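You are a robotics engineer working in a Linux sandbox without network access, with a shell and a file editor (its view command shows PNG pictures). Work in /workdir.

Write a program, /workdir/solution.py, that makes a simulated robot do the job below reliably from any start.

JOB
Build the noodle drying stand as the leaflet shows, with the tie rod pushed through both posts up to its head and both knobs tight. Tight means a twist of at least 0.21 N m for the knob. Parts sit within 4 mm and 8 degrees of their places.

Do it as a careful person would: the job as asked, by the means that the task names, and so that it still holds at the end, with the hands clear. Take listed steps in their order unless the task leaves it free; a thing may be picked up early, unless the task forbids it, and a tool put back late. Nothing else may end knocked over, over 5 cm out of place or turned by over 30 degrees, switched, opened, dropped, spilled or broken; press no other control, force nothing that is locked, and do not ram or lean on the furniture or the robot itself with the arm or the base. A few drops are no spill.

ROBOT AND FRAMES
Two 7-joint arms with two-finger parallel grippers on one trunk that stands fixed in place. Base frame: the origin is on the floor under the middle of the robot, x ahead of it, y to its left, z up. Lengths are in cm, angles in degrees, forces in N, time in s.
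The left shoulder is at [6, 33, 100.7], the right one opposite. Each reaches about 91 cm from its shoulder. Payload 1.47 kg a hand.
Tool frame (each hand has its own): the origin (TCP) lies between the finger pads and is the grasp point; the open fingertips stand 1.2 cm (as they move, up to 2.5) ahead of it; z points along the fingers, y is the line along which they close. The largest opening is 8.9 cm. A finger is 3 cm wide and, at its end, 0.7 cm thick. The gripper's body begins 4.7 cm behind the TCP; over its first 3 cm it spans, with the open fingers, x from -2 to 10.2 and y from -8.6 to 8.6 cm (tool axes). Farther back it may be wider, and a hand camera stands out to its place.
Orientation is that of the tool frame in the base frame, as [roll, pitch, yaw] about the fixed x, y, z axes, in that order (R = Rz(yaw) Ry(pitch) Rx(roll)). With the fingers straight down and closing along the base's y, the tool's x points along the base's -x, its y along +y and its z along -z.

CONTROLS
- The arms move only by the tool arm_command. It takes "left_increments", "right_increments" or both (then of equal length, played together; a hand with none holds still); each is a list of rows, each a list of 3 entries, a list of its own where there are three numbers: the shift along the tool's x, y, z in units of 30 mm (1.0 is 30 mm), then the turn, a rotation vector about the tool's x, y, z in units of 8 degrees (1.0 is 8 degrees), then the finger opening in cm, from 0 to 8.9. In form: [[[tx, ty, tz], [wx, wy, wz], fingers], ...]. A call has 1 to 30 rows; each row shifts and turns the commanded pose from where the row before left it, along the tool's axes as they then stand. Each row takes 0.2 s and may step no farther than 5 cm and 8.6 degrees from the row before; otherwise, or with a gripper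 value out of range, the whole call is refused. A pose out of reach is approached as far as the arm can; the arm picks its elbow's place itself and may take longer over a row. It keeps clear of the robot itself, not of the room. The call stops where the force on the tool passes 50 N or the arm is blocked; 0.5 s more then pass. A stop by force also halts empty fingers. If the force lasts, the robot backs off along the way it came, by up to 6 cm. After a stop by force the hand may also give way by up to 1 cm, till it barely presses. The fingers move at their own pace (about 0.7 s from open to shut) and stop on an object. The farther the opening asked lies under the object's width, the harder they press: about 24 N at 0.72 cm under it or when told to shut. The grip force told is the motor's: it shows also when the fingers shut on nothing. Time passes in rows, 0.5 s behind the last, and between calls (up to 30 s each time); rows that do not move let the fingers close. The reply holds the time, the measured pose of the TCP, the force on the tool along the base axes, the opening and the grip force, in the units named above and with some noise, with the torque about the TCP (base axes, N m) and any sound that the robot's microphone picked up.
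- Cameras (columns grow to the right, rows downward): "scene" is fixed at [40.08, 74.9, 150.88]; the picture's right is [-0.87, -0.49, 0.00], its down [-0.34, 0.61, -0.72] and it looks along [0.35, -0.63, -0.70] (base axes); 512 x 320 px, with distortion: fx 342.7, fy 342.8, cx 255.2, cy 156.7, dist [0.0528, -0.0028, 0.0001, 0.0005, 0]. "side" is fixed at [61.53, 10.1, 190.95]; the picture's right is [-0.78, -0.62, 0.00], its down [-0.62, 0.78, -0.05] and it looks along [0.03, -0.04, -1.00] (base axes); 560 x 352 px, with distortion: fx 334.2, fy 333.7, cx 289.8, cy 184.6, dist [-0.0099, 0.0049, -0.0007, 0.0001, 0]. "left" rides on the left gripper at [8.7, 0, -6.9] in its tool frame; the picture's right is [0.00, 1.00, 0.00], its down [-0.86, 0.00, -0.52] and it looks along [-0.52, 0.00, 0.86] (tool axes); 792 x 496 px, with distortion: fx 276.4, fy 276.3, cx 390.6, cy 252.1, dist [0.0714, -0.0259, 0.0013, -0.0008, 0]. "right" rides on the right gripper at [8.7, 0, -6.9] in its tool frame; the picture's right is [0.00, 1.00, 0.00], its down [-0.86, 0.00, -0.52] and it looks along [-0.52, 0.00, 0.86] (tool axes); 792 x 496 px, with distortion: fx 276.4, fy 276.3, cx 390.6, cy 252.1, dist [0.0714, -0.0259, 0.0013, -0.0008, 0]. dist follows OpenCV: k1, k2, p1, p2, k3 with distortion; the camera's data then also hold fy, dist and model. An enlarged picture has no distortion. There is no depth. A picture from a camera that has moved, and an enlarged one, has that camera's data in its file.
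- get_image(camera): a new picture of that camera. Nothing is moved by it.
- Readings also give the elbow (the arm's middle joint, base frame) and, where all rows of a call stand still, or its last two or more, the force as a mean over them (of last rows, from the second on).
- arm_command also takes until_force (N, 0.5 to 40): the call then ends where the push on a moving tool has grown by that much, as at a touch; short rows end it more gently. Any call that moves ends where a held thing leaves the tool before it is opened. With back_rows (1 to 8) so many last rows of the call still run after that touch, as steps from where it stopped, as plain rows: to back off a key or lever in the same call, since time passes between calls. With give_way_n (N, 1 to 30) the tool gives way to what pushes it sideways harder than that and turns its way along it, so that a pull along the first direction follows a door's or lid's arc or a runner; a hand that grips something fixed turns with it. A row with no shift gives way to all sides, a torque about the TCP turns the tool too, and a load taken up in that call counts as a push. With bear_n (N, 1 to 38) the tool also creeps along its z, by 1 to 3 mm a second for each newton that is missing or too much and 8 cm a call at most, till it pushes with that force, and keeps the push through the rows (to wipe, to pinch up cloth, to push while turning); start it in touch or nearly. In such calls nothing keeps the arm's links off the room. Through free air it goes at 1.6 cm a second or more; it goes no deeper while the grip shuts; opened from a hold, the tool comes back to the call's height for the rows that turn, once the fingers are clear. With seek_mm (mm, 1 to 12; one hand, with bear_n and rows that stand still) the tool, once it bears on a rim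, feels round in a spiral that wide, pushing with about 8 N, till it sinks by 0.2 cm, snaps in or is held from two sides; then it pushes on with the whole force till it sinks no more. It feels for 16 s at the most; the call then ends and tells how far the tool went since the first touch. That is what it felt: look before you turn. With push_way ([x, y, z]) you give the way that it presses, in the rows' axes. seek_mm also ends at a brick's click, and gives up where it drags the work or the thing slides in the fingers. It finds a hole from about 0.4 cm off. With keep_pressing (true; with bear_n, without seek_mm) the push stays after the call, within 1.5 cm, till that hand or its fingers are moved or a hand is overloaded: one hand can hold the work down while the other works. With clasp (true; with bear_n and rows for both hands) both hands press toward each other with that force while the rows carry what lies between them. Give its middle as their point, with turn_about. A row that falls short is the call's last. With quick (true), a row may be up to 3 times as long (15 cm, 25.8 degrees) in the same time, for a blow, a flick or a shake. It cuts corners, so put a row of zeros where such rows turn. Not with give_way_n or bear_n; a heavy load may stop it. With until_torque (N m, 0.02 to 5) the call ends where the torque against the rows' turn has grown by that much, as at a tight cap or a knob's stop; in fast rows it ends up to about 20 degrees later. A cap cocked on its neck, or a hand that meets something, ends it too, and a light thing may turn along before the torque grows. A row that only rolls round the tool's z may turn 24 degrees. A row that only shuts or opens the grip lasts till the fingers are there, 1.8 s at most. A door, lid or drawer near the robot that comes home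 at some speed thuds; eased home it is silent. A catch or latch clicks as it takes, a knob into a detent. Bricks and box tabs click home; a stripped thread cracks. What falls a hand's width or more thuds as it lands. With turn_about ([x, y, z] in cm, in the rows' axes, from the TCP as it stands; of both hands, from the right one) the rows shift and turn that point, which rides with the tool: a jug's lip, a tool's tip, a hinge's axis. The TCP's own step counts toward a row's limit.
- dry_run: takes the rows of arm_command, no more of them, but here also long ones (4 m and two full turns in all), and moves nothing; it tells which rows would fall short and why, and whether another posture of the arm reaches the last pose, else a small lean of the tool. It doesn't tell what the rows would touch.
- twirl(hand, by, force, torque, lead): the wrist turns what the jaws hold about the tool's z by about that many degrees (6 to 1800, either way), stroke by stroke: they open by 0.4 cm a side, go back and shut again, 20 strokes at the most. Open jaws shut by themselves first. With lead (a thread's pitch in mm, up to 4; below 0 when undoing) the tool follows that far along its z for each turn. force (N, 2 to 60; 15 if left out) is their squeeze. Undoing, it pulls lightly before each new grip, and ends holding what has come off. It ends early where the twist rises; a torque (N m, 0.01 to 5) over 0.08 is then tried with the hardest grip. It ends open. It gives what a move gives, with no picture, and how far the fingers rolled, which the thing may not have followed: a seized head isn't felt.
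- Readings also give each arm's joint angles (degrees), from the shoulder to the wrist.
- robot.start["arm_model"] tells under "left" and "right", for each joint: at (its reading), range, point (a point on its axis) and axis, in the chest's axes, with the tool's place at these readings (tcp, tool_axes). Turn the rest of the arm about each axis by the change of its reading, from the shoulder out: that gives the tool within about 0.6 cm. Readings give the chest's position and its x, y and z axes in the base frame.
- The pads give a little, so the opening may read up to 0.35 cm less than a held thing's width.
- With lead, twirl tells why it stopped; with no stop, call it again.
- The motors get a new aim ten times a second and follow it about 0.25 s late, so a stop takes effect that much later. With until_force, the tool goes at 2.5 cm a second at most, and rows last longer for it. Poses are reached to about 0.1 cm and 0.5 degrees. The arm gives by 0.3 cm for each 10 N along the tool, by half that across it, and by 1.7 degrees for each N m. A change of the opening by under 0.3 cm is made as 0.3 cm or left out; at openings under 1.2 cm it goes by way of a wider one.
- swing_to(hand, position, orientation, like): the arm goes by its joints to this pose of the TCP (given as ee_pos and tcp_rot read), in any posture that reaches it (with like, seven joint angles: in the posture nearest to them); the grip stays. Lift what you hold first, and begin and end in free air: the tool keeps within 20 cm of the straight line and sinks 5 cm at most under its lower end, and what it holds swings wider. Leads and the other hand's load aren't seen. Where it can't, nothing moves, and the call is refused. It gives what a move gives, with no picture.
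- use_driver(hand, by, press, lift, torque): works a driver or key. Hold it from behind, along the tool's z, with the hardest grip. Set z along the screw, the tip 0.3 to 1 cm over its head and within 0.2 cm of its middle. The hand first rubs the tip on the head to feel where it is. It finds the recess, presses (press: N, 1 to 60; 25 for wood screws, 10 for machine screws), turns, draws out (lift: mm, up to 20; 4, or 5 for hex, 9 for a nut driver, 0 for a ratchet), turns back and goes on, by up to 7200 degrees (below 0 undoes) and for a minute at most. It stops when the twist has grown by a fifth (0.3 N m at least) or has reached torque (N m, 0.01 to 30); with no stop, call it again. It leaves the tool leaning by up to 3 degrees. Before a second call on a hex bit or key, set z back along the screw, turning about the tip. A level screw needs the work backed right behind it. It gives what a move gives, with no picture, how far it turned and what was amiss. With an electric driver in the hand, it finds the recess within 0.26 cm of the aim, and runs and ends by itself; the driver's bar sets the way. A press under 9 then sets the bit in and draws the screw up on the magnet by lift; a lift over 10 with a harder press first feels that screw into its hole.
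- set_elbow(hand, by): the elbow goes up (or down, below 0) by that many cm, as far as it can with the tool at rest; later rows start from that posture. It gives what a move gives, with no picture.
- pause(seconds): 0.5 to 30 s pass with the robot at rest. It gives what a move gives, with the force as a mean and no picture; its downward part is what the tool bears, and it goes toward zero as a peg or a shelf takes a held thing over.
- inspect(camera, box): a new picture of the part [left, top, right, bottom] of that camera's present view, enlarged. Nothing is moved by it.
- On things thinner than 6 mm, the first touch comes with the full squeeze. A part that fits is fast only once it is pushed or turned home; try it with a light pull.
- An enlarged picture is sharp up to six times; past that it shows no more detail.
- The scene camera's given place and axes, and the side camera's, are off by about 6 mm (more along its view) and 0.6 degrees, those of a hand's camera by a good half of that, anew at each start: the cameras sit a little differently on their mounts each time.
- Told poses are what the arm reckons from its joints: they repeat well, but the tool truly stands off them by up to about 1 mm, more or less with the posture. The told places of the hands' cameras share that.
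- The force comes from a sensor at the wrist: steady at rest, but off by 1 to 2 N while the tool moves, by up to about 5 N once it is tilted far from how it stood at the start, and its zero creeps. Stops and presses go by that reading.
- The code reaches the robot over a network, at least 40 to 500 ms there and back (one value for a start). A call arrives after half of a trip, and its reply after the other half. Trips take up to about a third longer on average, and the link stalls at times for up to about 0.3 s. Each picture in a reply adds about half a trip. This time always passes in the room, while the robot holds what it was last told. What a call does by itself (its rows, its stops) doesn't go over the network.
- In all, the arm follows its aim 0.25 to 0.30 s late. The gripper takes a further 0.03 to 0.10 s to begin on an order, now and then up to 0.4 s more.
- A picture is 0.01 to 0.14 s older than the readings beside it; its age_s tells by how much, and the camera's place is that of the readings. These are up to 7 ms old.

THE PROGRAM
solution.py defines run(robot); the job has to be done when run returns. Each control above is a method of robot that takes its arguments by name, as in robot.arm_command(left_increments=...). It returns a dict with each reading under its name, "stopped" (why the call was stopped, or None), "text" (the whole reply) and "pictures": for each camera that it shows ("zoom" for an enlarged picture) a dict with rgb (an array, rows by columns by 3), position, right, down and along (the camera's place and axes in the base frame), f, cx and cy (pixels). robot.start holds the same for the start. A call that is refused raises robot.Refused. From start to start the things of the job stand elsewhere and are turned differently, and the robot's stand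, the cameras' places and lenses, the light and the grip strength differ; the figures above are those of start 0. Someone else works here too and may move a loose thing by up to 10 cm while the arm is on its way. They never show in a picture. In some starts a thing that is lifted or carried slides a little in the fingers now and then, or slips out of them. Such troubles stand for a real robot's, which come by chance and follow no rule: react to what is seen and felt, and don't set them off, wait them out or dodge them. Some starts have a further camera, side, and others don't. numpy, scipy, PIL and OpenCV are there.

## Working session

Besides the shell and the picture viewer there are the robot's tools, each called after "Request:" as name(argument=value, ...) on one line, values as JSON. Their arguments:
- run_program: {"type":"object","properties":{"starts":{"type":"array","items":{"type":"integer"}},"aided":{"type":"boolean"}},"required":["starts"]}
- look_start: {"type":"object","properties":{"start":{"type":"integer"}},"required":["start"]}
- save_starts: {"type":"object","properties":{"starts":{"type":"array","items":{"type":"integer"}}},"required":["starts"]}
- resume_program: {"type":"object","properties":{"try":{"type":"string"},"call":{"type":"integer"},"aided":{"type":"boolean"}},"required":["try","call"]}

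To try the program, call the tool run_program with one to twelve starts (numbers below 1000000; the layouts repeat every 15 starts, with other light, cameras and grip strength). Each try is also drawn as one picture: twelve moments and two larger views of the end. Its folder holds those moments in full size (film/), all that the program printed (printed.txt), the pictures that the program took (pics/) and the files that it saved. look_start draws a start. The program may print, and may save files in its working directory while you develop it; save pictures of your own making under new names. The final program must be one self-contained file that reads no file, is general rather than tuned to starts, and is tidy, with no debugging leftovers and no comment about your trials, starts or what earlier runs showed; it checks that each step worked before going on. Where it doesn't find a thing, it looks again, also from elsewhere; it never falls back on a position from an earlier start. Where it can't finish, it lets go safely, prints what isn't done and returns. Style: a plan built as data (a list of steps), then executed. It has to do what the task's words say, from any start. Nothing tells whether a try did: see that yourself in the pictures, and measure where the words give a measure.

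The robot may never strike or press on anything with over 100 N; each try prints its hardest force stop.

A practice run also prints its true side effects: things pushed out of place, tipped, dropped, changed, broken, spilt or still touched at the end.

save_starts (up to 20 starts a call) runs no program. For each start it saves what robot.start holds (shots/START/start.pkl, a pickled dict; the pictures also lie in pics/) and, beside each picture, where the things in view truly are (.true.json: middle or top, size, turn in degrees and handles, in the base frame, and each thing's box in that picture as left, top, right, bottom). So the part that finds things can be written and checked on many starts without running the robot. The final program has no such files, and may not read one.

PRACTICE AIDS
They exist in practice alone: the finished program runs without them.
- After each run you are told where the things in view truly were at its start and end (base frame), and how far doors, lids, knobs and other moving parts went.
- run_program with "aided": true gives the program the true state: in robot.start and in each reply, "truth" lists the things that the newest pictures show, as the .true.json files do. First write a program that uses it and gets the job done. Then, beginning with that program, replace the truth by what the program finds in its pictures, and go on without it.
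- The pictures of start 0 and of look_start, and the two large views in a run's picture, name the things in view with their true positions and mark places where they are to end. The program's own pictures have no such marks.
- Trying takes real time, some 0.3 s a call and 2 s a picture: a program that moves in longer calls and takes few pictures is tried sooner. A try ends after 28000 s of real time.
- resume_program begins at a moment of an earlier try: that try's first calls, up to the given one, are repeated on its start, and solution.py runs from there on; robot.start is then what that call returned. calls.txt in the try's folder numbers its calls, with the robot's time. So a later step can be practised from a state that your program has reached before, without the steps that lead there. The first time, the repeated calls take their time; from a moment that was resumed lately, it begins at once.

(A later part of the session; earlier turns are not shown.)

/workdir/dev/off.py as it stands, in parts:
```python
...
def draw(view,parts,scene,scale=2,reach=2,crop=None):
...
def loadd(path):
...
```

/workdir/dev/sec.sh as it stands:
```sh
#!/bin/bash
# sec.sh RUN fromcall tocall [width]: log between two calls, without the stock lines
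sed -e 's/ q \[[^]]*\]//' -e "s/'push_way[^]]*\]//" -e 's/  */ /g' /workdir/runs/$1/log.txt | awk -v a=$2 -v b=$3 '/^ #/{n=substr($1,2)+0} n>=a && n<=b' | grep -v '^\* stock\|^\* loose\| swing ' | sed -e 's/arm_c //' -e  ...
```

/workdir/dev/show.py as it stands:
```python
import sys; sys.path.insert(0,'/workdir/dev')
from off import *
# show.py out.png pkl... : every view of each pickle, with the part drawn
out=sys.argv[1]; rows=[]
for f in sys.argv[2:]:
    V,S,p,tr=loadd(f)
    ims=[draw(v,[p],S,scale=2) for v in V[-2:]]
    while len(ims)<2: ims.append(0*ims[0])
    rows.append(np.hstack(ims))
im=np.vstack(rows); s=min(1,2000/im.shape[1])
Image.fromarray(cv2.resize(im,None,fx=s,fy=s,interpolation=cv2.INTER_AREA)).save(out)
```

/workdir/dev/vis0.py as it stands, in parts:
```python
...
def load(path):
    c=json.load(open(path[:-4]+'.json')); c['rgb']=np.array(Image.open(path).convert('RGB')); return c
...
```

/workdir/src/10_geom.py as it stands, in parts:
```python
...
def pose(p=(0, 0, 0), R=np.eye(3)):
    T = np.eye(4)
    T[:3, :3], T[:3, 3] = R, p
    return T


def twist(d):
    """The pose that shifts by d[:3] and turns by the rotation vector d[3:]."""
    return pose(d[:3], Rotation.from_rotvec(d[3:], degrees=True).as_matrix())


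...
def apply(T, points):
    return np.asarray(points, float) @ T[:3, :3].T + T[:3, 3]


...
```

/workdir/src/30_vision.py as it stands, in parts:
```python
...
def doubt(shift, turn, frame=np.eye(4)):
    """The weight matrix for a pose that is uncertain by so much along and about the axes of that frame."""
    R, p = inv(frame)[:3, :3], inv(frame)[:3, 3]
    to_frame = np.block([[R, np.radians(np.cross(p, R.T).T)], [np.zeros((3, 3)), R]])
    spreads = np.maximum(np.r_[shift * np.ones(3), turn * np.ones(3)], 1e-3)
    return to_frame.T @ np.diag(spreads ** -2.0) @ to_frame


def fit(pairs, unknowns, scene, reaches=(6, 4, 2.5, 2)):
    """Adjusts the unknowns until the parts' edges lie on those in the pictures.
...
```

```bash
cd /workdir && ls runs/035_start111/ | tr '\n' ' ' | cut -c1-1800; python3 dev/show.py /tmp/a.png runs/035_start111/dbg_185_tierod.pkl runs/035_start111/dbg_118_tierod.pkl
```

```text
calls.txt dbg_031_pan.pkl dbg_033_pan.pkl dbg_041_pan.pkl dbg_047_pan.pkl dbg_056_post.pkl dbg_058_post.pkl dbg_066_post.pkl dbg_073_post.pkl dbg_082_post.pkl dbg_084_post.pkl dbg_092_post.pkl dbg_099_post.pkl dbg_108_tierod.pkl dbg_110_tierod.pkl dbg_118_post.pkl dbg_118_tierod.pkl dbg_170_bar.pkl dbg_170_board.pkl dbg_170_knob.pkl dbg_170_rod.pkl dbg_170_tierod.pkl dbg_175_tierod.pkl dbg_177_tierod.pkl dbg_185_post.pkl dbg_185_tierod.pkl dbg_188_post.pkl dbg_188_tierod.pkl dbg_220_tierod.pkl dbg_239_bar.pkl dbg_239_board.pkl dbg_239_knob.pkl dbg_239_rod.pkl dbg_239_tierod.pkl dbg_248_tierod.pkl dbg_267_bar.pkl dbg_267_board.pkl dbg_267_knob.pkl dbg_267_rod.pkl dbg_267_tierod.pkl dbg_276_tierod.pkl dbg_295_bar.pkl dbg_295_board.pkl dbg_295_knob.pkl dbg_295_rod.pkl dbg_295_tierod.pkl dbg_304_tierod.pkl dbg_323_bar.pkl dbg_323_board.pkl dbg_323_knob.pkl dbg_323_rod.pkl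 dbg_323_tierod.pkl dbg_332_tierod.pkl film film.png log.txt pics printed.txt solution.py state_026.pkl state_051.pkl state_077.pkl state_103.pkl state_170.pkl state_215.pkl state_239.pkl state_267.pkl state_295.pkl state_323.pkl 
```

View /tmp/a.png

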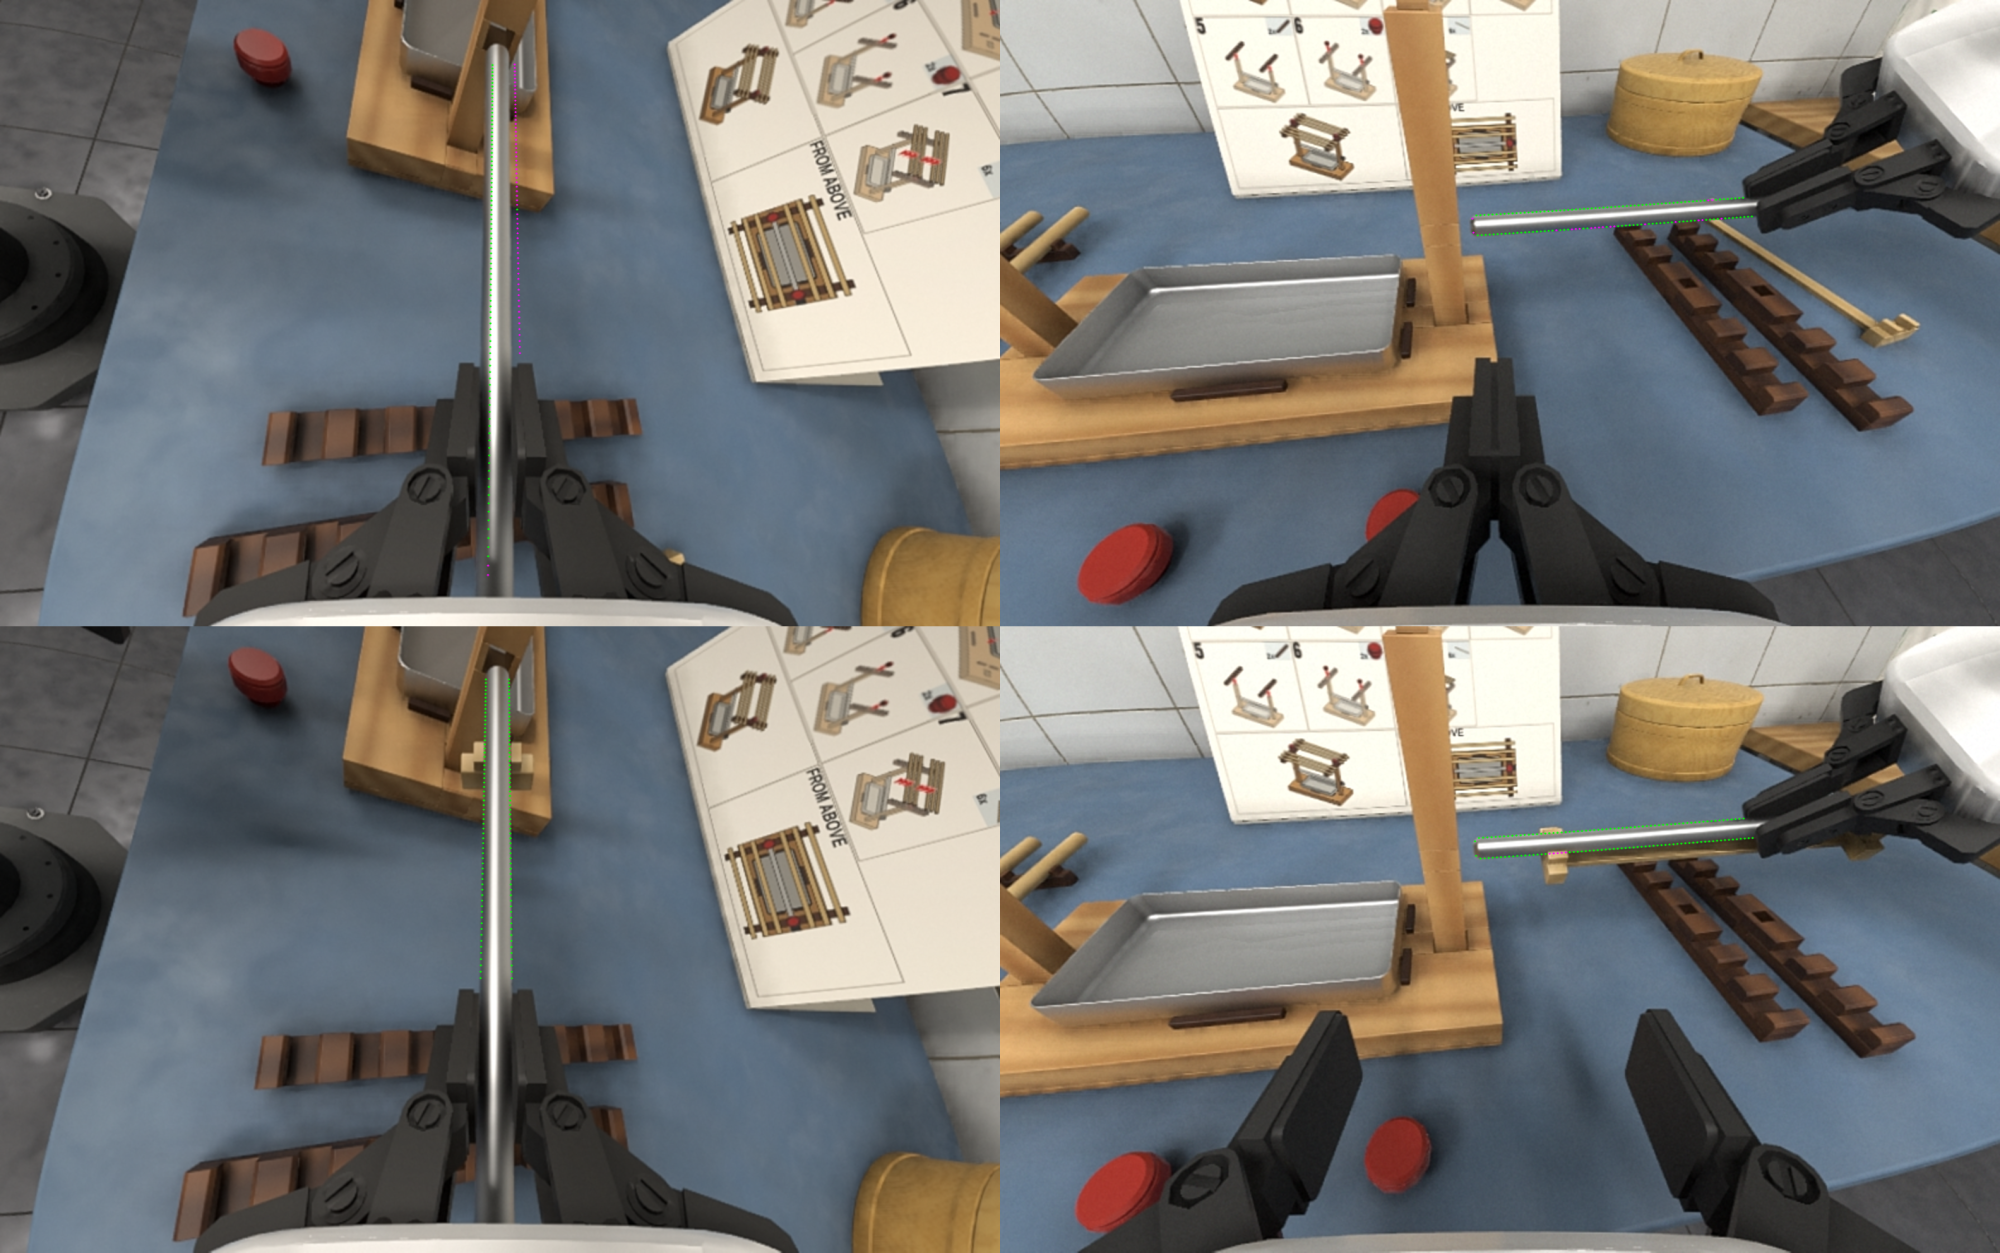

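```bash
cd /workdir && cat > /tmp/t1.py <<'E'
import sys; sys.path.insert(0,'/workdir/dev')
from off import *
V,S,p,tr=loadd('runs/035_start111/dbg_185_tierod.pkl')
print([ (t['name'],t['centre'],t['size'],t['yaw']) for t in tr if 'rod' not in t['name'] or 'tie' in t['name'] or 'rest' in t['name']])
T1=p.T.copy(); T0=T1@inv(twist(np.array([0.4,-0.25,0.18,-0.41,0.22,-0.09])))
pads=pose(1.5*Z)
D=lambda T: doubt([0.5, 0.1, 0.5], [0.7, 3, 0.7], inv(T) @ pads)
def mid(T): 
    return apply(T,[0,0,10.5]), T[:3,2]
print(mid(T0),mid(T1))
for reaches in ((6,),(6,4),(6,4,2.5,2),(4,2.5,2),(2,2)):
    p.T=T0.copy(); print(reaches,fit([(v,p) for v in V],{p:D(T0)},S,reaches),mid(p.T))
p.T=T0
ims=[draw(v,[p],S,scale=4,crop=c) for v,c in zip(V,((330,0,470,300),(360,100,660,240)))]
Image.fromarray(np.hstack([ims[0],np.rot90(ims[1])])).save('/tmp/a.png')
E
python3 /tmp/t1.py; grep -h -i '"name"' shots/0/pics/*.true.json | sort | uniq -c | head -30; python3 - <<'E'
import json,glob
for f in glob.glob('/workdir/shots/6/pics/*side*.true.json')+glob.glob('/workdir/shots/6/pics/*scene*.true.json'):
    for t in json.load(open(f))['things']: print(t['name'],t['centre'],t['size'],t['yaw'])
    break
E
```

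```text
[('base board', [70.6, 1.8, 75.7], [32.0, 15.0, 3.5], -94.0), ('post', [71.6, 14.8, 86.1], [2.2, 2.2, 22.4], -94.0), ('notched bar', [70.8, -31.5, 75.0], [2.4, 22.8, 2.0], -90.0), ('post', [69.6, -11.1, 86.1], [2.2, 2.2, 22.4], -94.0), ('notched bar', [68.8, -36.9, 75.0], [2.4, 22.8, 2.0], -90.0), ('tie rod', [68.3, -28.5, 84.4], [2.2, 2.2, 31.2], -4.0), ('flour pan', [70.6, 1.9, 78.0], [19.0, 10.0, 2.2], -94.0), ('knob', [57.5, 5.1, 75.1], [3.0, 3.0, 2.2], -85.0), ('knob', [56.6, -7.2, 75.1], [3.0, 3.0, 2.2], -56.0)]
(array([-0.656,  0.192,  1.723]), array([0.642, 0.005, 0.767])) (array([-0.878,  0.369,  2.142]), array([ 0.639, -0.002,  0.769]))
(6,) (np.float64(0.5612244897959183), 165) (array([-1.059,  0.358,  1.923]), array([ 0.64 , -0.   ,  0.769]))
(6, 4) (np.float64(0.722972972972973), 214) (array([-1.021,  0.371,  1.979]), array([ 0.639, -0.002,  0.769]))
(6, 4, 2.5, 2) (np.float64(0.7138047138047138), 212) (array([-1.005,  0.366,  1.985]), array([ 0.639, -0.002,  0.769]))
(4, 2.5, 2) (np.float64(0.7138047138047138), 212) (array([-1.005,  0.366,  1.987]), array([ 0.639, -0.002,  0.769]))
(2, 2) (np.float64(0.5151515151515151), 153) (array([-1.092,  0.365,  2.029]), array([ 0.659, -0.001,  0.752]))
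      1 {"time_s": 0.0, "things": [{"name": "base board", "centre": [70.9, 2.5, 75.7], "size": [32.0, 15.0, 3.5], "yaw": -87.0, "tilt": 0, "foot_top_z": [74.0, 77.5], "box": [170, 284, 360, 359]}, {"name": "post", "centre": [67.5, -19.5, 75.1], "size": [2.2, 2.2, 22.4], "yaw": -87.0, "tilt": 90, "foot_top_z": [74.0, 76.2], "box": [107, 255, 181, 352]}, {"name": "notched bar", "centre": [79.6, -29.6, 75.0], "size": [2.4, 22.8, 2.0], "yaw": -86.0, "tilt": 0, "foot_top_z": [74.0, 76.0], "box": [83, 308, 163, 391]}, {"name": "post", "centre": [70.1, -24.3, 75.1], "size": [2.2, 2.2, 22.4], "yaw": -91.0, "tilt": 90, "foot_top_z": [74.0, 76.2], "box": [90, 269, 159, 360]}, {"name": "notched bar", "centre": [74.7, -34.6, 75.0], "size": [2.4, 22.8, 2.0], "yaw": -89.0, "tilt": 0, "foot_top_z": [74.0, 76.0], "box": [43, 288, 128, 377]}, {"name": "tie rod", "centre": [71.9, -44.0, 75.8], "size": [2.2, 2.2, 31.2], "yaw": -99.0, "tilt": 90, "foot_top_z": [74.6, 77.0], "box": [-22, 259, 65, 383]}, {"name": "drying rod", "centre": [73.2, 44.5, 75.8], "size": [1.2, 1.2, 32.0], "yaw": -97.0, "tilt": 90, "foot_top_z": [75.2, 76.4], "box": [461, 264, 518, 384]}, {"name": "drying rod", "centre": [72.6, 40.4, 75.8], "size": [1.2, 1.2, 32.0], "yaw": -97.0, "tilt": 90, "foot_top_z": [75.2, 76.4], "box": [444, 262, 495, 383]}, {"name": "drying rod", "centre": [72.1, 36.3, 75.8], "size": [1.2, 1.2, 32.0], "yaw": -97.0, "tilt": 90, "foot_top_z": [75.2, 76.4], "box": [426, 259, 470, 380]}, {"name": "drying rod", "centre": [71.5, 32.0, 75.8], "size": [1.2, 1.2, 32.0], "yaw": -97.0, "tilt": 90, "foot_top_z": [75.2, 76.4], "box": [408, 256, 446, 379]}, {"name": "drying rod", "centre": [71.0, 27.9, 75.8], "size": [1.2, 1.2, 32.0], "yaw": -97.0, "tilt": 90, "foot_top_z": [75.2, 76.4], "box": [391, 254,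 422, 377]}, {"name": "drying rod", "centre": [70.4, 23.7, 75.8], "size": [1.2, 1.2, 32.0], "yaw": -97.0, "tilt": 90, "foot_top_z": [75.2, 76.4], "box": [371, 251, 397, 375]}, {"name": "flour pan", "centre": [86.5, 4.2, 75.1], "size": [19.0, 10.0, 2.2], "yaw": -89.0, "tilt": 0, "foot_top_z": [74.0, 76.2], "box": [272, 353, 342, 391]}, {"name": "knob", "centre": [59.0, 15.1, 75.1], "size": [3.0, 3.0, 2.2], "yaw": -80.0, "tilt": 0, "foot_top_z": [74.0, 76.2], "box": [324, 263, 342, 280]}, {"name": "knob", "centre": [56.8, -1.3, 75.1], "size": [3.0, 3.0, 2.2], "yaw": -95.0, "tilt": 0, "foot_top_z": [74.0, 76.2], "box": [225, 253, 246, 272]}]}
      1 {"time_s": 0.0, "things": [{"name": "base board", "centre": [70.9, 2.5, 75.7], "size": [32.0, 15.0, 3.5], "yaw": -87.0, "tilt": 0, "foot_top_z": [74.0, 77.5], "box": [237, 117, 319, 201]}, {"name": "post", "centre": [67.5, -19.5, 75.1], "size": [2.2, 2.2, 22.4], "yaw": -87.0, "tilt": 90, "foot_top_z": [74.0, 76.2], "box": [287, 110, 349, 133]}, {"name": "notched bar", "centre": [79.6, -29.6, 75.0], "size": [2.4, 22.8, 2.0], "yaw": -86.0, "tilt": 0, "foot_top_z": [74.0, 76.0], "box": [268, 86, 327, 108]}, {"name": "post", "centre": [70.1, -24.3, 75.1], "size": [2.2, 2.2, 22.4], "yaw": -91.0, "tilt": 90, "foot_top_z": [74.0, 76.2], "box": [287, 101, 346, 123]}, {"name": "notched bar", "centre": [74.7, -34.6, 75.0], "size": [2.4, 22.8, 2.0], "yaw": -89.0, "tilt": 0, "foot_top_z": [74.0, 76.0], "box": [285, 83, 343, 106]}, {"name": "tie rod", "centre": [71.9, -44.0, 75.8], "size": [2.2, 2.2, 31.2], "yaw": -99.0, "tilt": 90, "foot_top_z": [74.6, 77.0], "box": [295, 68, 366, 98]}, {"name": "drying rod", "centre": [73.2, 44.5, 75.8], "size": [1.2, 1.2, 32.0], "yaw": -97.0, "tilt": 90, "foot_top_z": [75.2, 76.4], "box": [149, 222, 252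, 299]}, {"name": "drying rod", "centre": [72.6, 40.4, 75.8], "size": [1.2, 1.2, 32.0], "yaw": -97.0, "tilt": 90, "foot_top_z": [75.2, 76.4], "box": [161, 212, 263, 284]}, {"name": "drying rod", "centre": [72.1, 36.3, 75.8], "size": [1.2, 1.2, 32.0], "yaw": -97.0, "tilt": 90, "foot_top_z": [75.2, 76.4], "box": [173, 202, 273, 270]}, {"name": "drying rod", "centre": [71.5, 32.0, 75.8], "size": [1.2, 1.2, 32.0], "yaw": -97.0, "tilt": 90, "foot_top_z": [75.2, 76.4], "box": [184, 192, 283, 256]}, {"name": "drying rod", "centre": [71.0, 27.9, 75.8], "size": [1.2, 1.2, 32.0], "yaw": -97.0, "tilt": 90, "foot_top_z": [75.2, 76.4], "box": [195, 183, 292, 244]}, {"name": "drying rod", "centre": [70.4, 23.7, 75.8], "size": [1.2, 1.2, 32.0], "yaw": -97.0, "tilt": 90, "foot_top_z": [75.2, 76.4], "box": [205, 175, 301, 232]}, {"name": "flour pan", "centre": [86.5, 4.2, 75.1], "size": [19.0, 10.0, 2.2], "yaw": -89.0, "tilt": 0, "foot_top_z": [74.0, 76.2], "box": [207, 120, 262, 167]}, {"name": "knob", "centre": [59.0, 15.1, 75.1], "size": [3.0, 3.0, 2.2], "yaw": -80.0, "tilt": 0, "foot_top_z": [74.0, 76.2], "box": [294, 191, 305, 202]}, {"name": "knob", "centre": [56.8, -1.3, 75.1], "size": [3.0, 3.0, 2.2], "yaw": -95.0, "tilt": 0, "foot_top_z": [74.0, 76.2], "box": [322, 158, 332, 168]}]}
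      1 {"time_s": 0.0, "things": [{"name": "base board", "centre": [70.9, 2.5, 75.7], "size": [32.0, 15.0, 3.5], "yaw": -87.0, "tilt": 0, "foot_top_z": [74.0, 77.5], "box": [238, 120, 326, 220]}, {"name": "post", "centre": [67.5, -19.5, 75.1], "size": [2.2, 2.2, 22.4], "yaw": -87.0, "tilt": 90, "foot_top_z": [74.0, 76.2], "box": [302, 109, 357, 148]}, {"name": "notched bar", "centre": [79.6, -29.6, 75.0], "size": [2.4, 22.8, 2.0], "yaw": -86.0, "tilt": 0, "foot_top_z": [74.0, 76.0], "box": [291, 63, 348, 105]}, {"name": "post", "centre": [70.1, -24.3, 75.1], "size": [2.2, 2.2, 22.4], "yaw": -91.0, "tilt": 90, "foot_top_z": [74.0, 76.2], "box": [307, 92, 358, 135]}, {"name": "notched bar", "centre": [74.7, -34.6, 75.0], "size": [2.4, 22.8, 2.0], "yaw": -89.0, "tilt": 0, "foot_top_z": [74.0, 76.0], "box": [312, 60, 368, 104]}, {"name": "tie rod", "centre": [71.9, -44.0, 75.8], "size": [2.2, 2.2, 31.2], "yaw": -99.0, "tilt": 90, "foot_top_z": [74.6, 77.0], "box": [331, 33, 394, 99]}, {"name": "drying rod", "centre": [73.2, 44.5, 75.8], "size": [1.2, 1.2, 32.0], "yaw": -97.0, "tilt": 90, "foot_top_z": [75.2, 76.4], "box": [168, 226, 234, 296]}, {"name": "drying rod", "centre": [72.6, 40.4, 75.8], "size": [1.2, 1.2, 32.0], "yaw": -97.0, "tilt": 90, "foot_top_z": [75.2, 76.4], "box": [177, 218, 243, 287]}, {"name": "drying rod", "centre": [72.1, 36.3, 75.8], "size": [1.2, 1.2, 32.0], "yaw": -97.0, "tilt": 90, "foot_top_z": [75.2, 76.4], "box": [185, 210, 252, 279]}, {"name": "drying rod", "centre": [71.5, 32.0, 75.8], "size": [1.2, 1.2, 32.0], "yaw": -97.0, "tilt": 90, "foot_top_z": [75.2, 76.4], "box": [194, 201, 260, 270]}, {"name": "drying rod", "centre": [71.0, 27.9, 75.8], "size": [1.2, 1.2, 32.0], "yaw": -97.0, "tilt": 90, "foot_top_z": [75.2, 76.4], "box": [204, 193, 270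, 261]}, {"name": "drying rod", "centre": [70.4, 23.7, 75.8], "size": [1.2, 1.2, 32.0], "yaw": -97.0, "tilt": 90, "foot_top_z": [75.2, 76.4], "box": [212, 184, 278, 253]}, {"name": "flour pan", "centre": [86.5, 4.2, 75.1], "size": [19.0, 10.0, 2.2], "yaw": -89.0, "tilt": 0, "foot_top_z": [74.0, 76.2], "box": [217, 117, 271, 175]}, {"name": "knob", "centre": [59.0, 15.1, 75.1], "size": [3.0, 3.0, 2.2], "yaw": -80.0, "tilt": 0, "foot_top_z": [74.0, 76.2], "box": [282, 215, 291, 224]}, {"name": "knob", "centre": [56.8, -1.3, 75.1], "size": [3.0, 3.0, 2.2], "yaw": -95.0, "tilt": 0, "foot_top_z": [74.0, 76.2], "box": [316, 182, 325, 191]}]}
      1 {"time_s": 0.0, "things": [{"name": "base board", "centre": [70.9, 2.5, 75.7], "size": [32.0, 15.0, 3.5], "yaw": -87.0, "tilt": 0, "foot_top_z": [74.0, 77.5], "box": [354, 290, 534, 362]}, {"name": "post", "centre": [67.5, -19.5, 75.1], "size": [2.2, 2.2, 22.4], "yaw": -87.0, "tilt": 90, "foot_top_z": [74.0, 76.2], "box": [308, 261, 339, 353]}, {"name": "notched bar", "centre": [79.6, -29.6, 75.0], "size": [2.4, 22.8, 2.0], "yaw": -86.0, "tilt": 0, "foot_top_z": [74.0, 76.0], "box": [270, 312, 305, 393]}, {"name": "post", "centre": [70.1, -24.3, 75.1], "size": [2.2, 2.2, 22.4], "yaw": -91.0, "tilt": 90, "foot_top_z": [74.0, 76.2], "box": [286, 274, 316, 362]}, {"name": "notched bar", "centre": [74.7, -34.6, 75.0], "size": [2.4, 22.8, 2.0], "yaw": -89.0, "tilt": 0, "foot_top_z": [74.0, 76.0], "box": [230, 293, 255, 327]}, {"name": "tie rod", "centre": [71.9, -44.0, 75.8], "size": [2.2, 2.2, 31.2], "yaw": -99.0, "tilt": 90, "foot_top_z": [74.6, 77.0], "box": [175, 266, 213, 376]}, {"name": "drying rod", "centre": [73.2, 44.5, 75.8], "size": [1.2, 1.2, 32.0], "yaw": -97.0, "tilt": 90, "foot_top_z": [75.2, 76.4], "box": [607, 271, 718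, 392]}, {"name": "drying rod", "centre": [72.6, 40.4, 75.8], "size": [1.2, 1.2, 32.0], "yaw": -97.0, "tilt": 90, "foot_top_z": [75.2, 76.4], "box": [589, 268, 695, 391]}, {"name": "drying rod", "centre": [72.1, 36.3, 75.8], "size": [1.2, 1.2, 32.0], "yaw": -97.0, "tilt": 90, "foot_top_z": [75.2, 76.4], "box": [576, 266, 671, 384]}, {"name": "drying rod", "centre": [71.5, 32.0, 75.8], "size": [1.2, 1.2, 32.0], "yaw": -97.0, "tilt": 90, "foot_top_z": [75.2, 76.4], "box": [566, 263, 646, 369]}, {"name": "drying rod", "centre": [71.0, 27.9, 75.8], "size": [1.2, 1.2, 32.0], "yaw": -97.0, "tilt": 90, "foot_top_z": [75.2, 76.4], "box": [556, 259, 621, 354]}, {"name": "drying rod", "centre": [70.4, 23.7, 75.8], "size": [1.2, 1.2, 32.0], "yaw": -97.0, "tilt": 90, "foot_top_z": [75.2, 76.4], "box": [543, 257, 596, 337]}, {"name": "flour pan", "centre": [86.5, 4.2, 75.1], "size": [19.0, 10.0, 2.2], "yaw": -89.0, "tilt": 0, "foot_top_z": [74.0, 76.2], "box": [399, 357, 488, 395]}, {"name": "knob", "centre": [59.0, 15.1, 75.1], "size": [3.0, 3.0, 2.2], "yaw": -80.0, "tilt": 0, "foot_top_z": [74.0, 76.2], "box": [507, 269, 528, 287]}, {"name": "knob", "centre": [56.8, -1.3, 75.1], "size": [3.0, 3.0, 2.2], "yaw": -95.0, "tilt": 0, "foot_top_z": [74.0, 76.2], "box": [416, 259, 434, 277]}]}
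base board [70.6, 1.8, 75.7] [32.0, 15.0, 3.5] -94.0
post [65.4, -21.5, 75.1] [2.2, 2.2, 22.4] -88.0
notched bar [70.8, -31.5, 75.0] [2.4, 22.8, 2.0] -90.0
post [71.7, -26.5, 75.1] [2.2, 2.2, 22.4] -92.0
notched bar [68.8, -36.9, 75.0] [2.4, 22.8, 2.0] -90.0
tie rod [73.6, -43.6, 75.8] [2.2, 2.2, 31.2] -83.0
drying rod [76.9, 46.3, 75.8] [1.2, 1.2, 32.0] -89.0
drying rod [77.0, 42.2, 75.8] [1.2, 1.2, 32.0] -89.0
drying rod [77.1, 38.0, 75.8] [1.2, 1.2, 32.0] -89.0
drying rod [77.1, 33.7, 75.8] [1.2, 1.2, 32.0] -89.0
drying rod [77.2, 29.6, 75.8] [1.2, 1.2, 32.0] -89.0
drying rod [77.3, 25.3, 75.8] [1.2, 1.2, 32.0] -89.0
flour pan [86.6, -5.8, 75.1] [19.0, 10.0, 2.2] -86.0
knob [57.5, 5.1, 75.1] [3.0, 3.0, 2.2] -85.0
knob [56.6, -7.2, 75.1] [3.0, 3.0, 2.2] -56.0
```

```bash
cd /workdir && for r in runs/03[45]_*; do echo "$(basename $r)"; awk '/===== tie rod through the left/{p++} /===== tie rod up/{p=9} p==1' $r/log.txt | grep -E '^\* (measure|board|aim|bound|tie )' | sed -e 's/measure //' -e 's/  */ /g' -e 's/\[ /[/g' -e 's/ \]/]/g' -e 's/tie rod yaw/yaw/' -e 's/post yaw/yaw/'| grep -v '^\* tie \[' | head -9 | cut -c1-130; done 2>&1 | head -90
```

```text
034_start101
* board 0.91 327 [0.04 -0.02 -0. 0. -0. -0.02]
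* tie rod 0.74 146 [2.19 0.26 -0. 0.94 -8.52 0.3] | est-true [0.19 0.47 0.06] yaw -6.0 tilt 97
* board 0.95 253 [-0.07 0.04 0.03 0. -0. -0.02]
* post 0.91 185 [0.02 -0.01 0. -0.03 -0.23 0.68] | est-true [-0.02 0. 0.05] yaw -93.0 tilt 0
* tie rod 0.85 78 [-0.41 0.39 -0.35 1.31 1.38 -0.] | est-true [0.03 0.05 0.05] yaw -4.0 tilt 89
* aim error [-0.24 0.28 -0.33 1.23 1.37 0.03]
* board 0.95 263 [0.01 0.02 0.01 0. -0. 0.03]
* post 0.88 186 [0.01 -0. 0. -0.01 -0.18 0.62] | est-true [-0. 0.02 0.06] yaw -93.0 tilt 0
* tie rod 0.79 82 [-0.01 -0.07 -0. 0.01 0.07 -0.01] | est-true [-0.06 0.08 0.05] yaw -3.0 tilt 90
034_start102
* board 0.81 311 [-0.08 -0.09 -0.08 0. -0. 0.01]
* tie rod 0.81 135 [2.15 -0.06 -0.34 -0.28 -8.42 0.01] | est-true [0.17 0.09 -0.1] yaw -2.0 tilt 98
* board 0.90 262 [-0.09 0.1 0.02 0. -0. -0.08]
* post 0.90 217 [0.01 0.01 -0. 0.08 -0.1 -0.27] | est-true [-0.08 0.08 -0.01] yaw -90.0 tilt 0
* tie rod 0.89 91 [-0.63 0.24 -0.03 0.63 1.42 -0.01] | est-true [0.11 0.07 0.13] yaw -1.0 tilt 89
* aim error [-0.53 0.05 -0.12 0.47 1.47 -0.11]
034_start103
* board 0.95 369 [0.03 -0.04 -0.01 0. -0. 0.06]
* tie rod 0.79 143 [2.17 0.41 -0.85 1.35 -8.04 -0.18] | est-true [0.07 -0.01 -0.05] yaw -3.0 tilt 97
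* board 0.95 265 [-0.06 -0.01 0.01 0. 0. -0.02]
* post 0.93 189 [0.01 -0. -0. 0.03 -0.25 0.41] | est-true [-0.01 -0.06 0.01] yaw -90.0 tilt 0
* tie rod 0.85 87 [-0.45 -0.12 0.01 0.01 1.15 -0.01] | est-true [0.11 -0.05 0.14] yaw 0.0 tilt 90
* aim error [-0.35 -0.27 -0.05 -0.18 1.14 0.04]
* bound at 26.60
* bound at 26.96
034_start104
* board 0.90 339 [0.12 0.03 -0.02 0. -0. 0.02]
* tie rod 0.74 137 [1.48 0.36 2.94 1.52 -7.4 0.27] | est-true [0.21 2.03 -1.39] yaw -94.0 tilt 3
* board 0.96 261 [-0.02 -0.09 0.04 0. -0. -0.02]
* post 0.81 181 [0. 0.08 -0. 0.13 -0.01 -1.04] | est-true [0.07 -0.07 0.09] yaw -93.0 tilt 0
* tie rod 0.60 70 [1.75 -2.28 -3.41 -4.3 -3.42 0.] | est-true [1.55 -0.1 -0.67] yaw -3.0 tilt 90
* board 0.94 595 [-0.05 0.13 0.03 -0. -0. 0.03]
034_start105
* board 0.87 308 [-0.1 -0.06 -0.07 0. -0. 0.13]
* tie rod 0.77 113 [1.82 0.22 -0.56 1.08 -7.32 -0.53] | est-true [-0.06 0.07 -0.08] yaw 1.0 tilt 97
* board 0.93 285 [-0.02 -0. 0.01 -0. -0. 0.02]
* post 0.87 196 [0. -0.01 0. 0.01 0.02 0.03] | est-true [-0.11 -0.08 -0.04] yaw -87.0 tilt 0
* tie rod 0.92 78 [0.06 -0.08 -0.02 -0.15 -0.14 -0.] | est-true [-0.03 0.01 -0.18] yaw 3.0 tilt 90
* aim error [0.06 -0.1 -0.03 -0.16 0.12 0.12]
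034_start106
* board 0.88 329 [0.03 -0.1 0.02 0. -0. 0.11]
* tie rod 0.79 131 [1.83 0.65 -0.21 2.48 -7.18 -0.45] | est-true [0.13 0.31 0.07] yaw -2.0 tilt 97
* board 0.93 277 [-0.05 0.02 0.03 0. 0. -0.09]
* post 0.98 207 [0.02 -0.01 -0. -0.14 0.16 0.07] | est-true [0.02 0.02 0.07] yaw -88.0 tilt 0
* tie rod 0.87 85 [-0.16 0.08 -0.24 0.19 0.25 -0.] | est-true [0.1 0.02 0.02] yaw 2.0 tilt 90
* aim error [-0.11 0.03 -0.25 0.16 0.58 0.26]
035_start107
* board 0.87 296 [0.09 -0.22 0.36 -0. 0. 0.23]
* tie rod 0.77 113 [1.61 0.68 -0.77 2.56 -5.97 -0.5] | est-true [0.07 0.04 0.12] yaw 0.0 tilt 97
* board 0.79 176 [-0.02 -0.01 -0. -0. 0. -0.04]
* post 0.87 183 [0.01 -0.03 -0.01 -0.29 0.41 0.24] | est-true [0.01 -0.03 0.13] yaw -87.0 tilt 0
* tie rod 0.84 84 [0.13 -0.13 0.04 -0.29 -0.21 0.] | est-true [0.03 0.03 0.06] yaw 3.0 tilt 90
* aim error [0.01 -0.16 -0.12 -0.42 0.21 0.21]
* bound at 26.66 0
* board 0.84 277 [0.04 -0. 0. -0. 0. -0.]
* tie rod 0.97 222 [0.03 0. 0. -0.66 0.02 0.05] | est-true [0.05 0.13 0.1] yaw 3.0 tilt 90
035_start108
* board 0.98 326 [-0.06 0.01 0.05 0. -0. 0.04]
* tie rod 0.77 148 [1.77 0.67 -0.88 2.17 -6.49 -0.53] | est-true [-0.08 0.33 0.12] yaw -1.0 tilt 97
* board 0.95 215 [-0.02 -0.01 0.04 -0. 0. 0.05]
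* post 0.81 153 [-0. 0.03 -0. -0.03 0.02 0.52] | est-true [-0.04 -0.07 0.12] yaw -88.0 tilt 0
* tie rod 0.83 91 [-0.03 -0.49 -0.24 -0.92 0.22 -0.01] | est-true [0.21 0.06 0.24] yaw 2.0 tilt 89
* aim error [-0.08 -0.52 -0.23 -1.03 0.59 -0.06]
* bound at 26.68 0
* bound at 27.12 0
* board 0.96 321 [0.03 -0.02 -0.02 -0. -0. 0.03]
035_start109
* board 0.81 232 [0.09 -0.09 -0.01 0. -0. 0.02]
* tie rod 0.77 136 [1.46 0.85 -0.51 3.14 -5.64 -0.16] | est-true [0.09 -0.04 0.02] yaw -4.0 tilt 97
* board 0.98 229 [-0.01 -0.02 -0.01 -0. -0. -0.07]
* post 0.93 202 [0. 0.02 -0. 0.07 -0.23 -0.26] | est-true [-0.04 -0.08 0.05] yaw -90.0 tilt 0
* tie rod 0.87 84 [0.87 -0.75 0.21 -1.75 -2.16 -0.01] | est-true [0.53 0.1 -0.26] yaw 1.0 tilt 90
* aim error [0.77 -0.84 0.03 -1.74 -1.7 0.2]
* board 0.97 233 [-0.01 -0.01 0. -0. -0. -0.01]
* post 0.87 192 [0. 0.02 -0. 0.09 -0.15 0.02] | est-true [-0.04 -0.09 0.06] yaw -90.0 tilt 0
* tie rod 0.87 86 [0.16 -0.06 -0.04 -0.21 -0.43 0.] | est-true [0.53 0.1 -0.32] yaw -1.0 tilt 90
035_start110
* board 0.97 315 [-0.05 0.19 0.13 -0. -0. -0.17]
* tie rod 0.79 139 [1.94 0.81 -1.06 2.58 -6.96 -0.66] | est-true [-0.15 0.27 0.11] yaw -2.0 tilt 97
* board 0.89 188 [-0.05 -0.04 -0.02 -0. 0. 0.08]
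* post 0.59 125 [-0.01 0.12 -0.01 -0.16 4.47 -0.28] | est-true [0.66 0.3 0.05] yaw -87.0 tilt 0
* board 0.93 507 [0.14 -0.22 0.09 -0. 0. 0.02]
035_start111
* board 0.85 238 [0.23 -0.15 0.01 0. -0. 0.53]
* tie rod 0.15 27 [-2.14 -1.28 0.21 -5. 8.17 -0.39] | est-true [0.04 -1.26 -1.55] yaw -94.0 tilt 0
* board 0.95 531 [-0.12 0.04 0.08 0. 0. -0.03]
035_start112
* board 0.96 283 [0.01 -0.06 -0.04 0. -0. 0.03]
* tie rod 0.85 148 [1.78 0.3 -0.13 1.04 -7.27 -0.62] | est-true [-0.04 0.25 0.11] yaw 3.0 tilt 97
```

```bash
cd /workdir && for r in runs/03[345]_*; do echo "$(basename $r | cut -c5-): $(awk '/===== tie rod through the right/{p++} /===== tie rod through the left/{p=9} /===== tie rod up/{p=9} p==1' $r/log.txt | grep -E '^\* measure tie rod' | head -3 | sed -e 's/\* measure tie rod//' -e 's/\[[^]]*\] | est-true//' -e 's/tie rod yaw.*//' -e 's/  */ /g' | tr '\n' '|')"; done
```

```text
start0:  0.98 193 [ 0.22 -0. -0.02] | 0.77 326 [-0.11 -0.02 0.16] | 0.88 299 [ 0.12 0.15 -0.06] |
start10:  0.90 172 [-0.36 -0.03 0.07] | 0.86 359 [-0.36 -0.08 0.18] | 0.43 142 [-0.42 -0.38 0.93] |
start11:  0.90 174 [-0.17 -0.05 0.07] | 0.88 372 [-0.18 -0.09 0.14] | 0.90 305 [-0.01 0.07 -0.06] |
start12:  0.83 162 [0.05 0.11 0.01] | 0.68 292 [0.05 0.11 0. ] | 0.88 296 [0.08 0.07 0.07] |
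start13: 
start14:  0.88 161 [-1.48 -0.27 0.05] | 0.65 269 [-1.5 -0.29 0.1 ] | 0.87 305 [-0.08 -1.68 0.06] |
start4:  0.93 175 [-0.03 -0.13 -0.01] | 0.80 337 [ 0.15 -0.09 -0.1 ] | 0.49 157 [-0.48 1.12 1.24] |
start5:  0.90 175 [ 0.12 0.11 -0.07] | 0.81 341 [-0.06 0.06 0.01] | 0.92 329 [-0.04 0.17 -0.01] |
start6:  0.91 179 [ 0.05 -0.1 0.15] | 0.83 352 [ 0.04 -0.07 0.09] | 0.69 238 [ 0.33 0.02 -0.53] |
start7:  0.97 195 [ 0.21 0.06 -0.2 ] | 0.73 315 [-0.05 -0.19 0.2 ] | 0.89 312 [ 0.02 -0.09 0.06] |
start8:  0.84 152 [-1.61 -0.32 0.01] | 0.67 277 [-1.71 -0.38 0.1 ] | 0.84 279 [-0.05 -2.07 0.2 ] |
start9:  0.95 185 [-0.04 -0.03 0.11] | 0.82 349 [-0.02 -0.03 0.11] |
start101:  0.90 144 [-0.02 -0.09 0.2 ] | 0.86 308 [ 0.02 -0.07 0.16] | 0.93 255 [ 0.09 0.01 -0.03] |
start102:  0.82 137 [ 0.07 0.06 -0.02] | 0.68 245 [0.03 0.03 0.03] | 0.91 254 [0.04 0.21 0.02] |
start103:  0.87 136 [-0.05 -0.15 0.18] | 0.82 290 [-0.02 -0.11 0.1 ] | 0.90 246 [-0.01 0.04 -0.08] |
start104:  0.90 143 [-0.03 -0.02 0.08] | 0.69 249 [-0.03 0.02 -0.03] | 0.91 257 [-0.01 0.06 0. ] |
start105:  0.93 150 [-0.06 -0.01 0.16] | 0.79 277 [ 0.04 0.05 -0.03] | 0.93 254 [-0.01 0.03 0.05] |
start106:  0.92 152 [ 0.04 -0.08 0.11] | 0.66 238 [ 0.16 -0.06 -0.02] | 0.91 243 [0.09 0.09 0.08] |
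start107:  0.89 136 [ 0.18 -0.1 -0.08] | 0.79 267 [ 0.25 -0.14 -0.04] | 0.92 248 [ 0.01 0.29 -0.2 ] |
start108:  0.91 145 [-0.02 -0.13 0.2 ] | 0.89 319 [ 0.02 -0.14 0.21] | 0.93 261 [ 0.06 -0.01 0.06] |
start109:  0.86 147 [-0.05 -0.14 0.18] | 0.67 247 [ 0.12 -0.02 -0.14] | 0.89 238 [ 0.04 -0.07 0.01] |
start110:  0.91 142 [-0.28 -0.18 0.26] | 0.78 276 [ 0.05 -0.03 -0.04] | 0.92 248 [-0.07 0.07 0.07] |
start111:  0.82 136 [0.08 0.01 0.03] | 0.71 254 [ 0.19 0.15 -0.29] | 0.98 260 [ 0.04 0.18 -0.07] |
start112:  0.84 135 [ 0.15 0.03 -0.03] | 0.74 268 [ 0.11 0.05 -0.11] | 0.92 248 [0.04 0.06 0.03] |
start113:  0.81 127 [-0.03 0.02 0.08] | 0.62 216 [ 0.08 0.12 -0.11] | 0.94 261 [-0.01 0.11 -0.05] |
start114:  0.91 149 [-0.03 -0.09 0.19] | 0.80 287 [-0.02 -0.05 0.09] | 0.87 231 [ 0.05 0.06 -0.04] |
```

```bash
cd /workdir && dev/sec.sh 035_start107 196 210 170 | cut -c1-170; echo ...; dev/sec.sh 035_start107 250 303 150 | grep -v '^ #' | cut -c1-150 | head -60
```

```text
 #196 456s r [69.31 9.08 102.01] f [-0.5 -0.3 -0.6] tq [0.03 -0.06 0.02] gap 2.39 24 
* board 0.81 254 [0.21 0.01 0.1 -0. -0. 0.21]
* post 0.89 245 [-0.02 -0.02 -0.04 -0.54 0.52 -0.63] | est-true [0.02 -0.08 -0.] post yaw -86.0 tilt 0
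* post on board [-0.02 12.96 -1.96 -0.54 0.52 -0.63]
* bar 0.73 468 [0.08 -0.01 -0.03 -0.5 0.4 -0.04] | est-true [0.09 0. -0.05] notched bar yaw -86.0 tilt 0
 #199 460s r [69.43 13.18 102.07] f [-0.2 -0.3 -0.4] tq [0.03 -0.02 0.03] gap 2.39 2 
 #200 461s r [69.43 13.16 100.91] f [-0.1 -0.2 -0.6] tq [0.03 -0.02 0.02] gap 2.39 1 
* board 0.75 252 [0.08 0.07 0.09 -0. 0. -0.25]
* bar 0.69 430 [-0.02 0.03 -0.11 0.35 0.15 0.09] | est-true [0.09 0.03 -0.17] notched bar yaw -86.0 tilt 1
* aim error [-0.17 -0.06 -0.13 0.55 0.15 0.32]
 #203 465s r [69.52 13.28 101.06] f [-0.4 -0.4 -0.8] tq [0.03 -0.06 0.02] gap 2.39 1 
 #204 468s r [69.63 13.31 98.77] f [-0.4 -0.4 0.7] tq [0.05 -0.02 0.05] gap 2.39 18 {'until_force': 5} ["stopped in row 13 (right hand): F
* lowered to 1.54 [0.1 0.09 1.54 0.13 -0.45 -0.1]
 #205 470s r [69.64 13.3 101.3] f [-0.4 0.1 -0.5] tq [-0.01 -0.03 -0.02] gap 2.39 1 
 #206 471s r [69.54 9.31 102.15] f [-0.3 -0.1 -1.1] tq [0.01 -0.08 0.] gap 2.39 2 
* board 0.66 206 [-0.09 0.02 0.04 -0. -0. 0.31]
* board 0.66 206 [-0.09 0.02 0.04 -0. -0. 0.31]
* board 0.66 207 [-0.08 0.01 0.03 -0. -0. 0.26]
* board 0.65 206 [-0.07 0.02 0.04 -0. -0. 0.22]
* board 0.66 202 [-0.08 0.02 0.04 -0. -0. 0.31]
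!!!!! trouble at call 208 the board is no longer where it was | follow_stand:1106 < look:1311 < sight_post:1516 < lower:1359 < fit_bar:1519 < carry_out:1927
 #209 476s l [59.97 22.77 107.97] f [-1. -0.1 1.1] tq [0.11 0.13 0.12] gap 3.6 5 
...
* lowered to 3.17 [0.02 0.04 3.17 0.15 -0.45 0.04]
* board 0.73 249 [-0.01 -0.03 -0.05 0. 0. 0.05]
* post 0.85 242 [-0.32 -0.27 -0.09 -2.15 -0.51 -0.18] | est-true [-0.38 -0.08 0.04] post yaw -86.0 tilt 1
* post on board [-0.32 12.71 -2.01 -2.15 -0.51 -0.18]
* bar 0.60 412 [0.19 -0.24 0.15 -0.21 -0.19 -0.21] | est-true [0.08 0.01 -0.13] notched bar yaw -86.0 tilt 0
* board 0.73 263 [-0.01 0.04 0.05 0. 0. -0.05]
* bar 0.66 416 [-0.2 0.22 -0.16 0.29 0.27 0.19] | est-true [0.03 -0.08 -0.14] notched bar yaw -86.0 tilt 1
* aim error [-0.25 0.17 -0.19 0.44 0.34 0.53]
* lowered to 3.20 [-0.02 0.11 3.2 -0.06 0.04 0.03]
* board 0.72 247 [-0.01 -0.02 -0.01 -0. 0. 0.]
* post 0.87 245 [-0.31 -0.27 -0.1 -2.02 -0.45 -0.24] | est-true [-0.37 -0.08 0.07] post yaw -86.0 tilt 1
* post on board [-0.31 12.71 -2.02 -2.02 -0.45 -0.24]
* bar 0.62 402 [0.05 -0.01 0.07 -0.18 -0.12 -0.] | est-true [0.07 0. -0.15] notched bar yaw -86.0 tilt 1
* board 0.73 260 [0.01 0.03 0.05 0. 0. -0.03]
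* bar 0.65 408 [0. -0.02 -0.02 0.16 0.02 0.01] | est-true [0.03 -0.06 -0.11] notched bar yaw -86.0 tilt 0
* aim error [-0.11 0. -0.19 0.13 0.14 0.19]
* lowered to 3.20 [0.15 0.2 3.2 0.34 -0.36 0.3]
* board 0.73 243 [0.02 -0.02 -0.04 0. 0. 0.07]
* post 0.84 238 [-0.32 -0.27 -0.09 -2.07 -0.56 -0.11] | est-true [-0.38 -0.08 0.08] post yaw -86.0 tilt 1
* post on board [-0.32 12.71 -2.01 -2.07 -0.56 -0.11]
* bar 0.62 404 [-0.05 0.08 -0.03 -0.12 -0.04 0.05] | est-true [0.1 -0.08 -0.14] notched bar yaw -86.0 tilt 0
* board 0.71 251 [-0.03 -0. -0.02 0. 0. -0.03]
* bar 0.62 395 [0.05 -0.08 0.01 -0.06 0.02 -0.08] | est-true [0.03 -0.07 -0.13] notched bar yaw -86.0 tilt 0
* aim error [-0.01 0.01 0.04 -0.13 0.21 -0.15]
* lowered to 3.24 [-0.07 0.14 3.24 -0.06 -0.09 -0.18]
* board 0.67 220 [-0.01 -0.01 -0.01 -0. -0. 0.01]
* board 0.70 239 [-0. -0.01 0.01 0. 0. -0.04]
* post 0.85 242 [-0.32 -0.27 -0.1 -2.08 -0.54 -0.19] | est-true [-0.38 -0.08 0.07] post yaw -86.0 tilt 1
* post on board [-0.32 12.71 -2.02 -2.08 -0.54 -0.19]
* bar 0.60 387 [-0.09 0.05 -0.04 0.05 0.04 0.03] | est-true [0.05 0.02 -0.09] notched bar yaw -86.0 tilt 1
* board 0.71 255 [0.03 -0.01 0.01 -0. 0. 0.07]
* bar 0.64 405 [0.05 -0.02 0.02 0.08 0.04 0.08] | est-true [0.09 -0.08 -0.13] notched bar yaw -86.0 tilt 1
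* aim error [-0.01 -0.02 0.02 0.15 -0.11 -0.02]
* lowered to 3.20 [-0.02 0.3 3.2 0.15 -0.11 -0.02]
* board 0.74 247 [-0.06 0.01 -0.02 0. 0. -0.06]
* post 0.71 202 [-0.21 -0.18 -0.05 -1.94 -0.84 0.18] | est-true [-0.37 -0.01 0.1] post yaw -86.0 tilt 1
* post on board [-0.21 12.8 -1.97 -1.94 -0.84 0.18]
* bar 0.63 406 [-0.04 -0.1 -0.02 -0.14 -0.01 0.] | est-true [0.02 -0.04 -0.16] notched bar yaw -86.0 tilt 1
* board 0.70 249 [0.06 0.04 0.05 0. 0. -0.06]
* bar 0.67 429 [0.05 0.11 -0.02 -0.03 -0.09 -0.07] | est-true [0.03 0.03 -0.15] notched bar yaw -86.0 tilt 1
* aim error [-0.08 0.04 -0.06 0.05 -0.11 0.1]
* lowered to 3.08 [-0.04 -0.05 3.08 0.12 -0.61 0.07]
!!!!! trouble at call 302 the bar does not go into its place | lower:1367 < fit_bar:1519 < carry_out:1927
```

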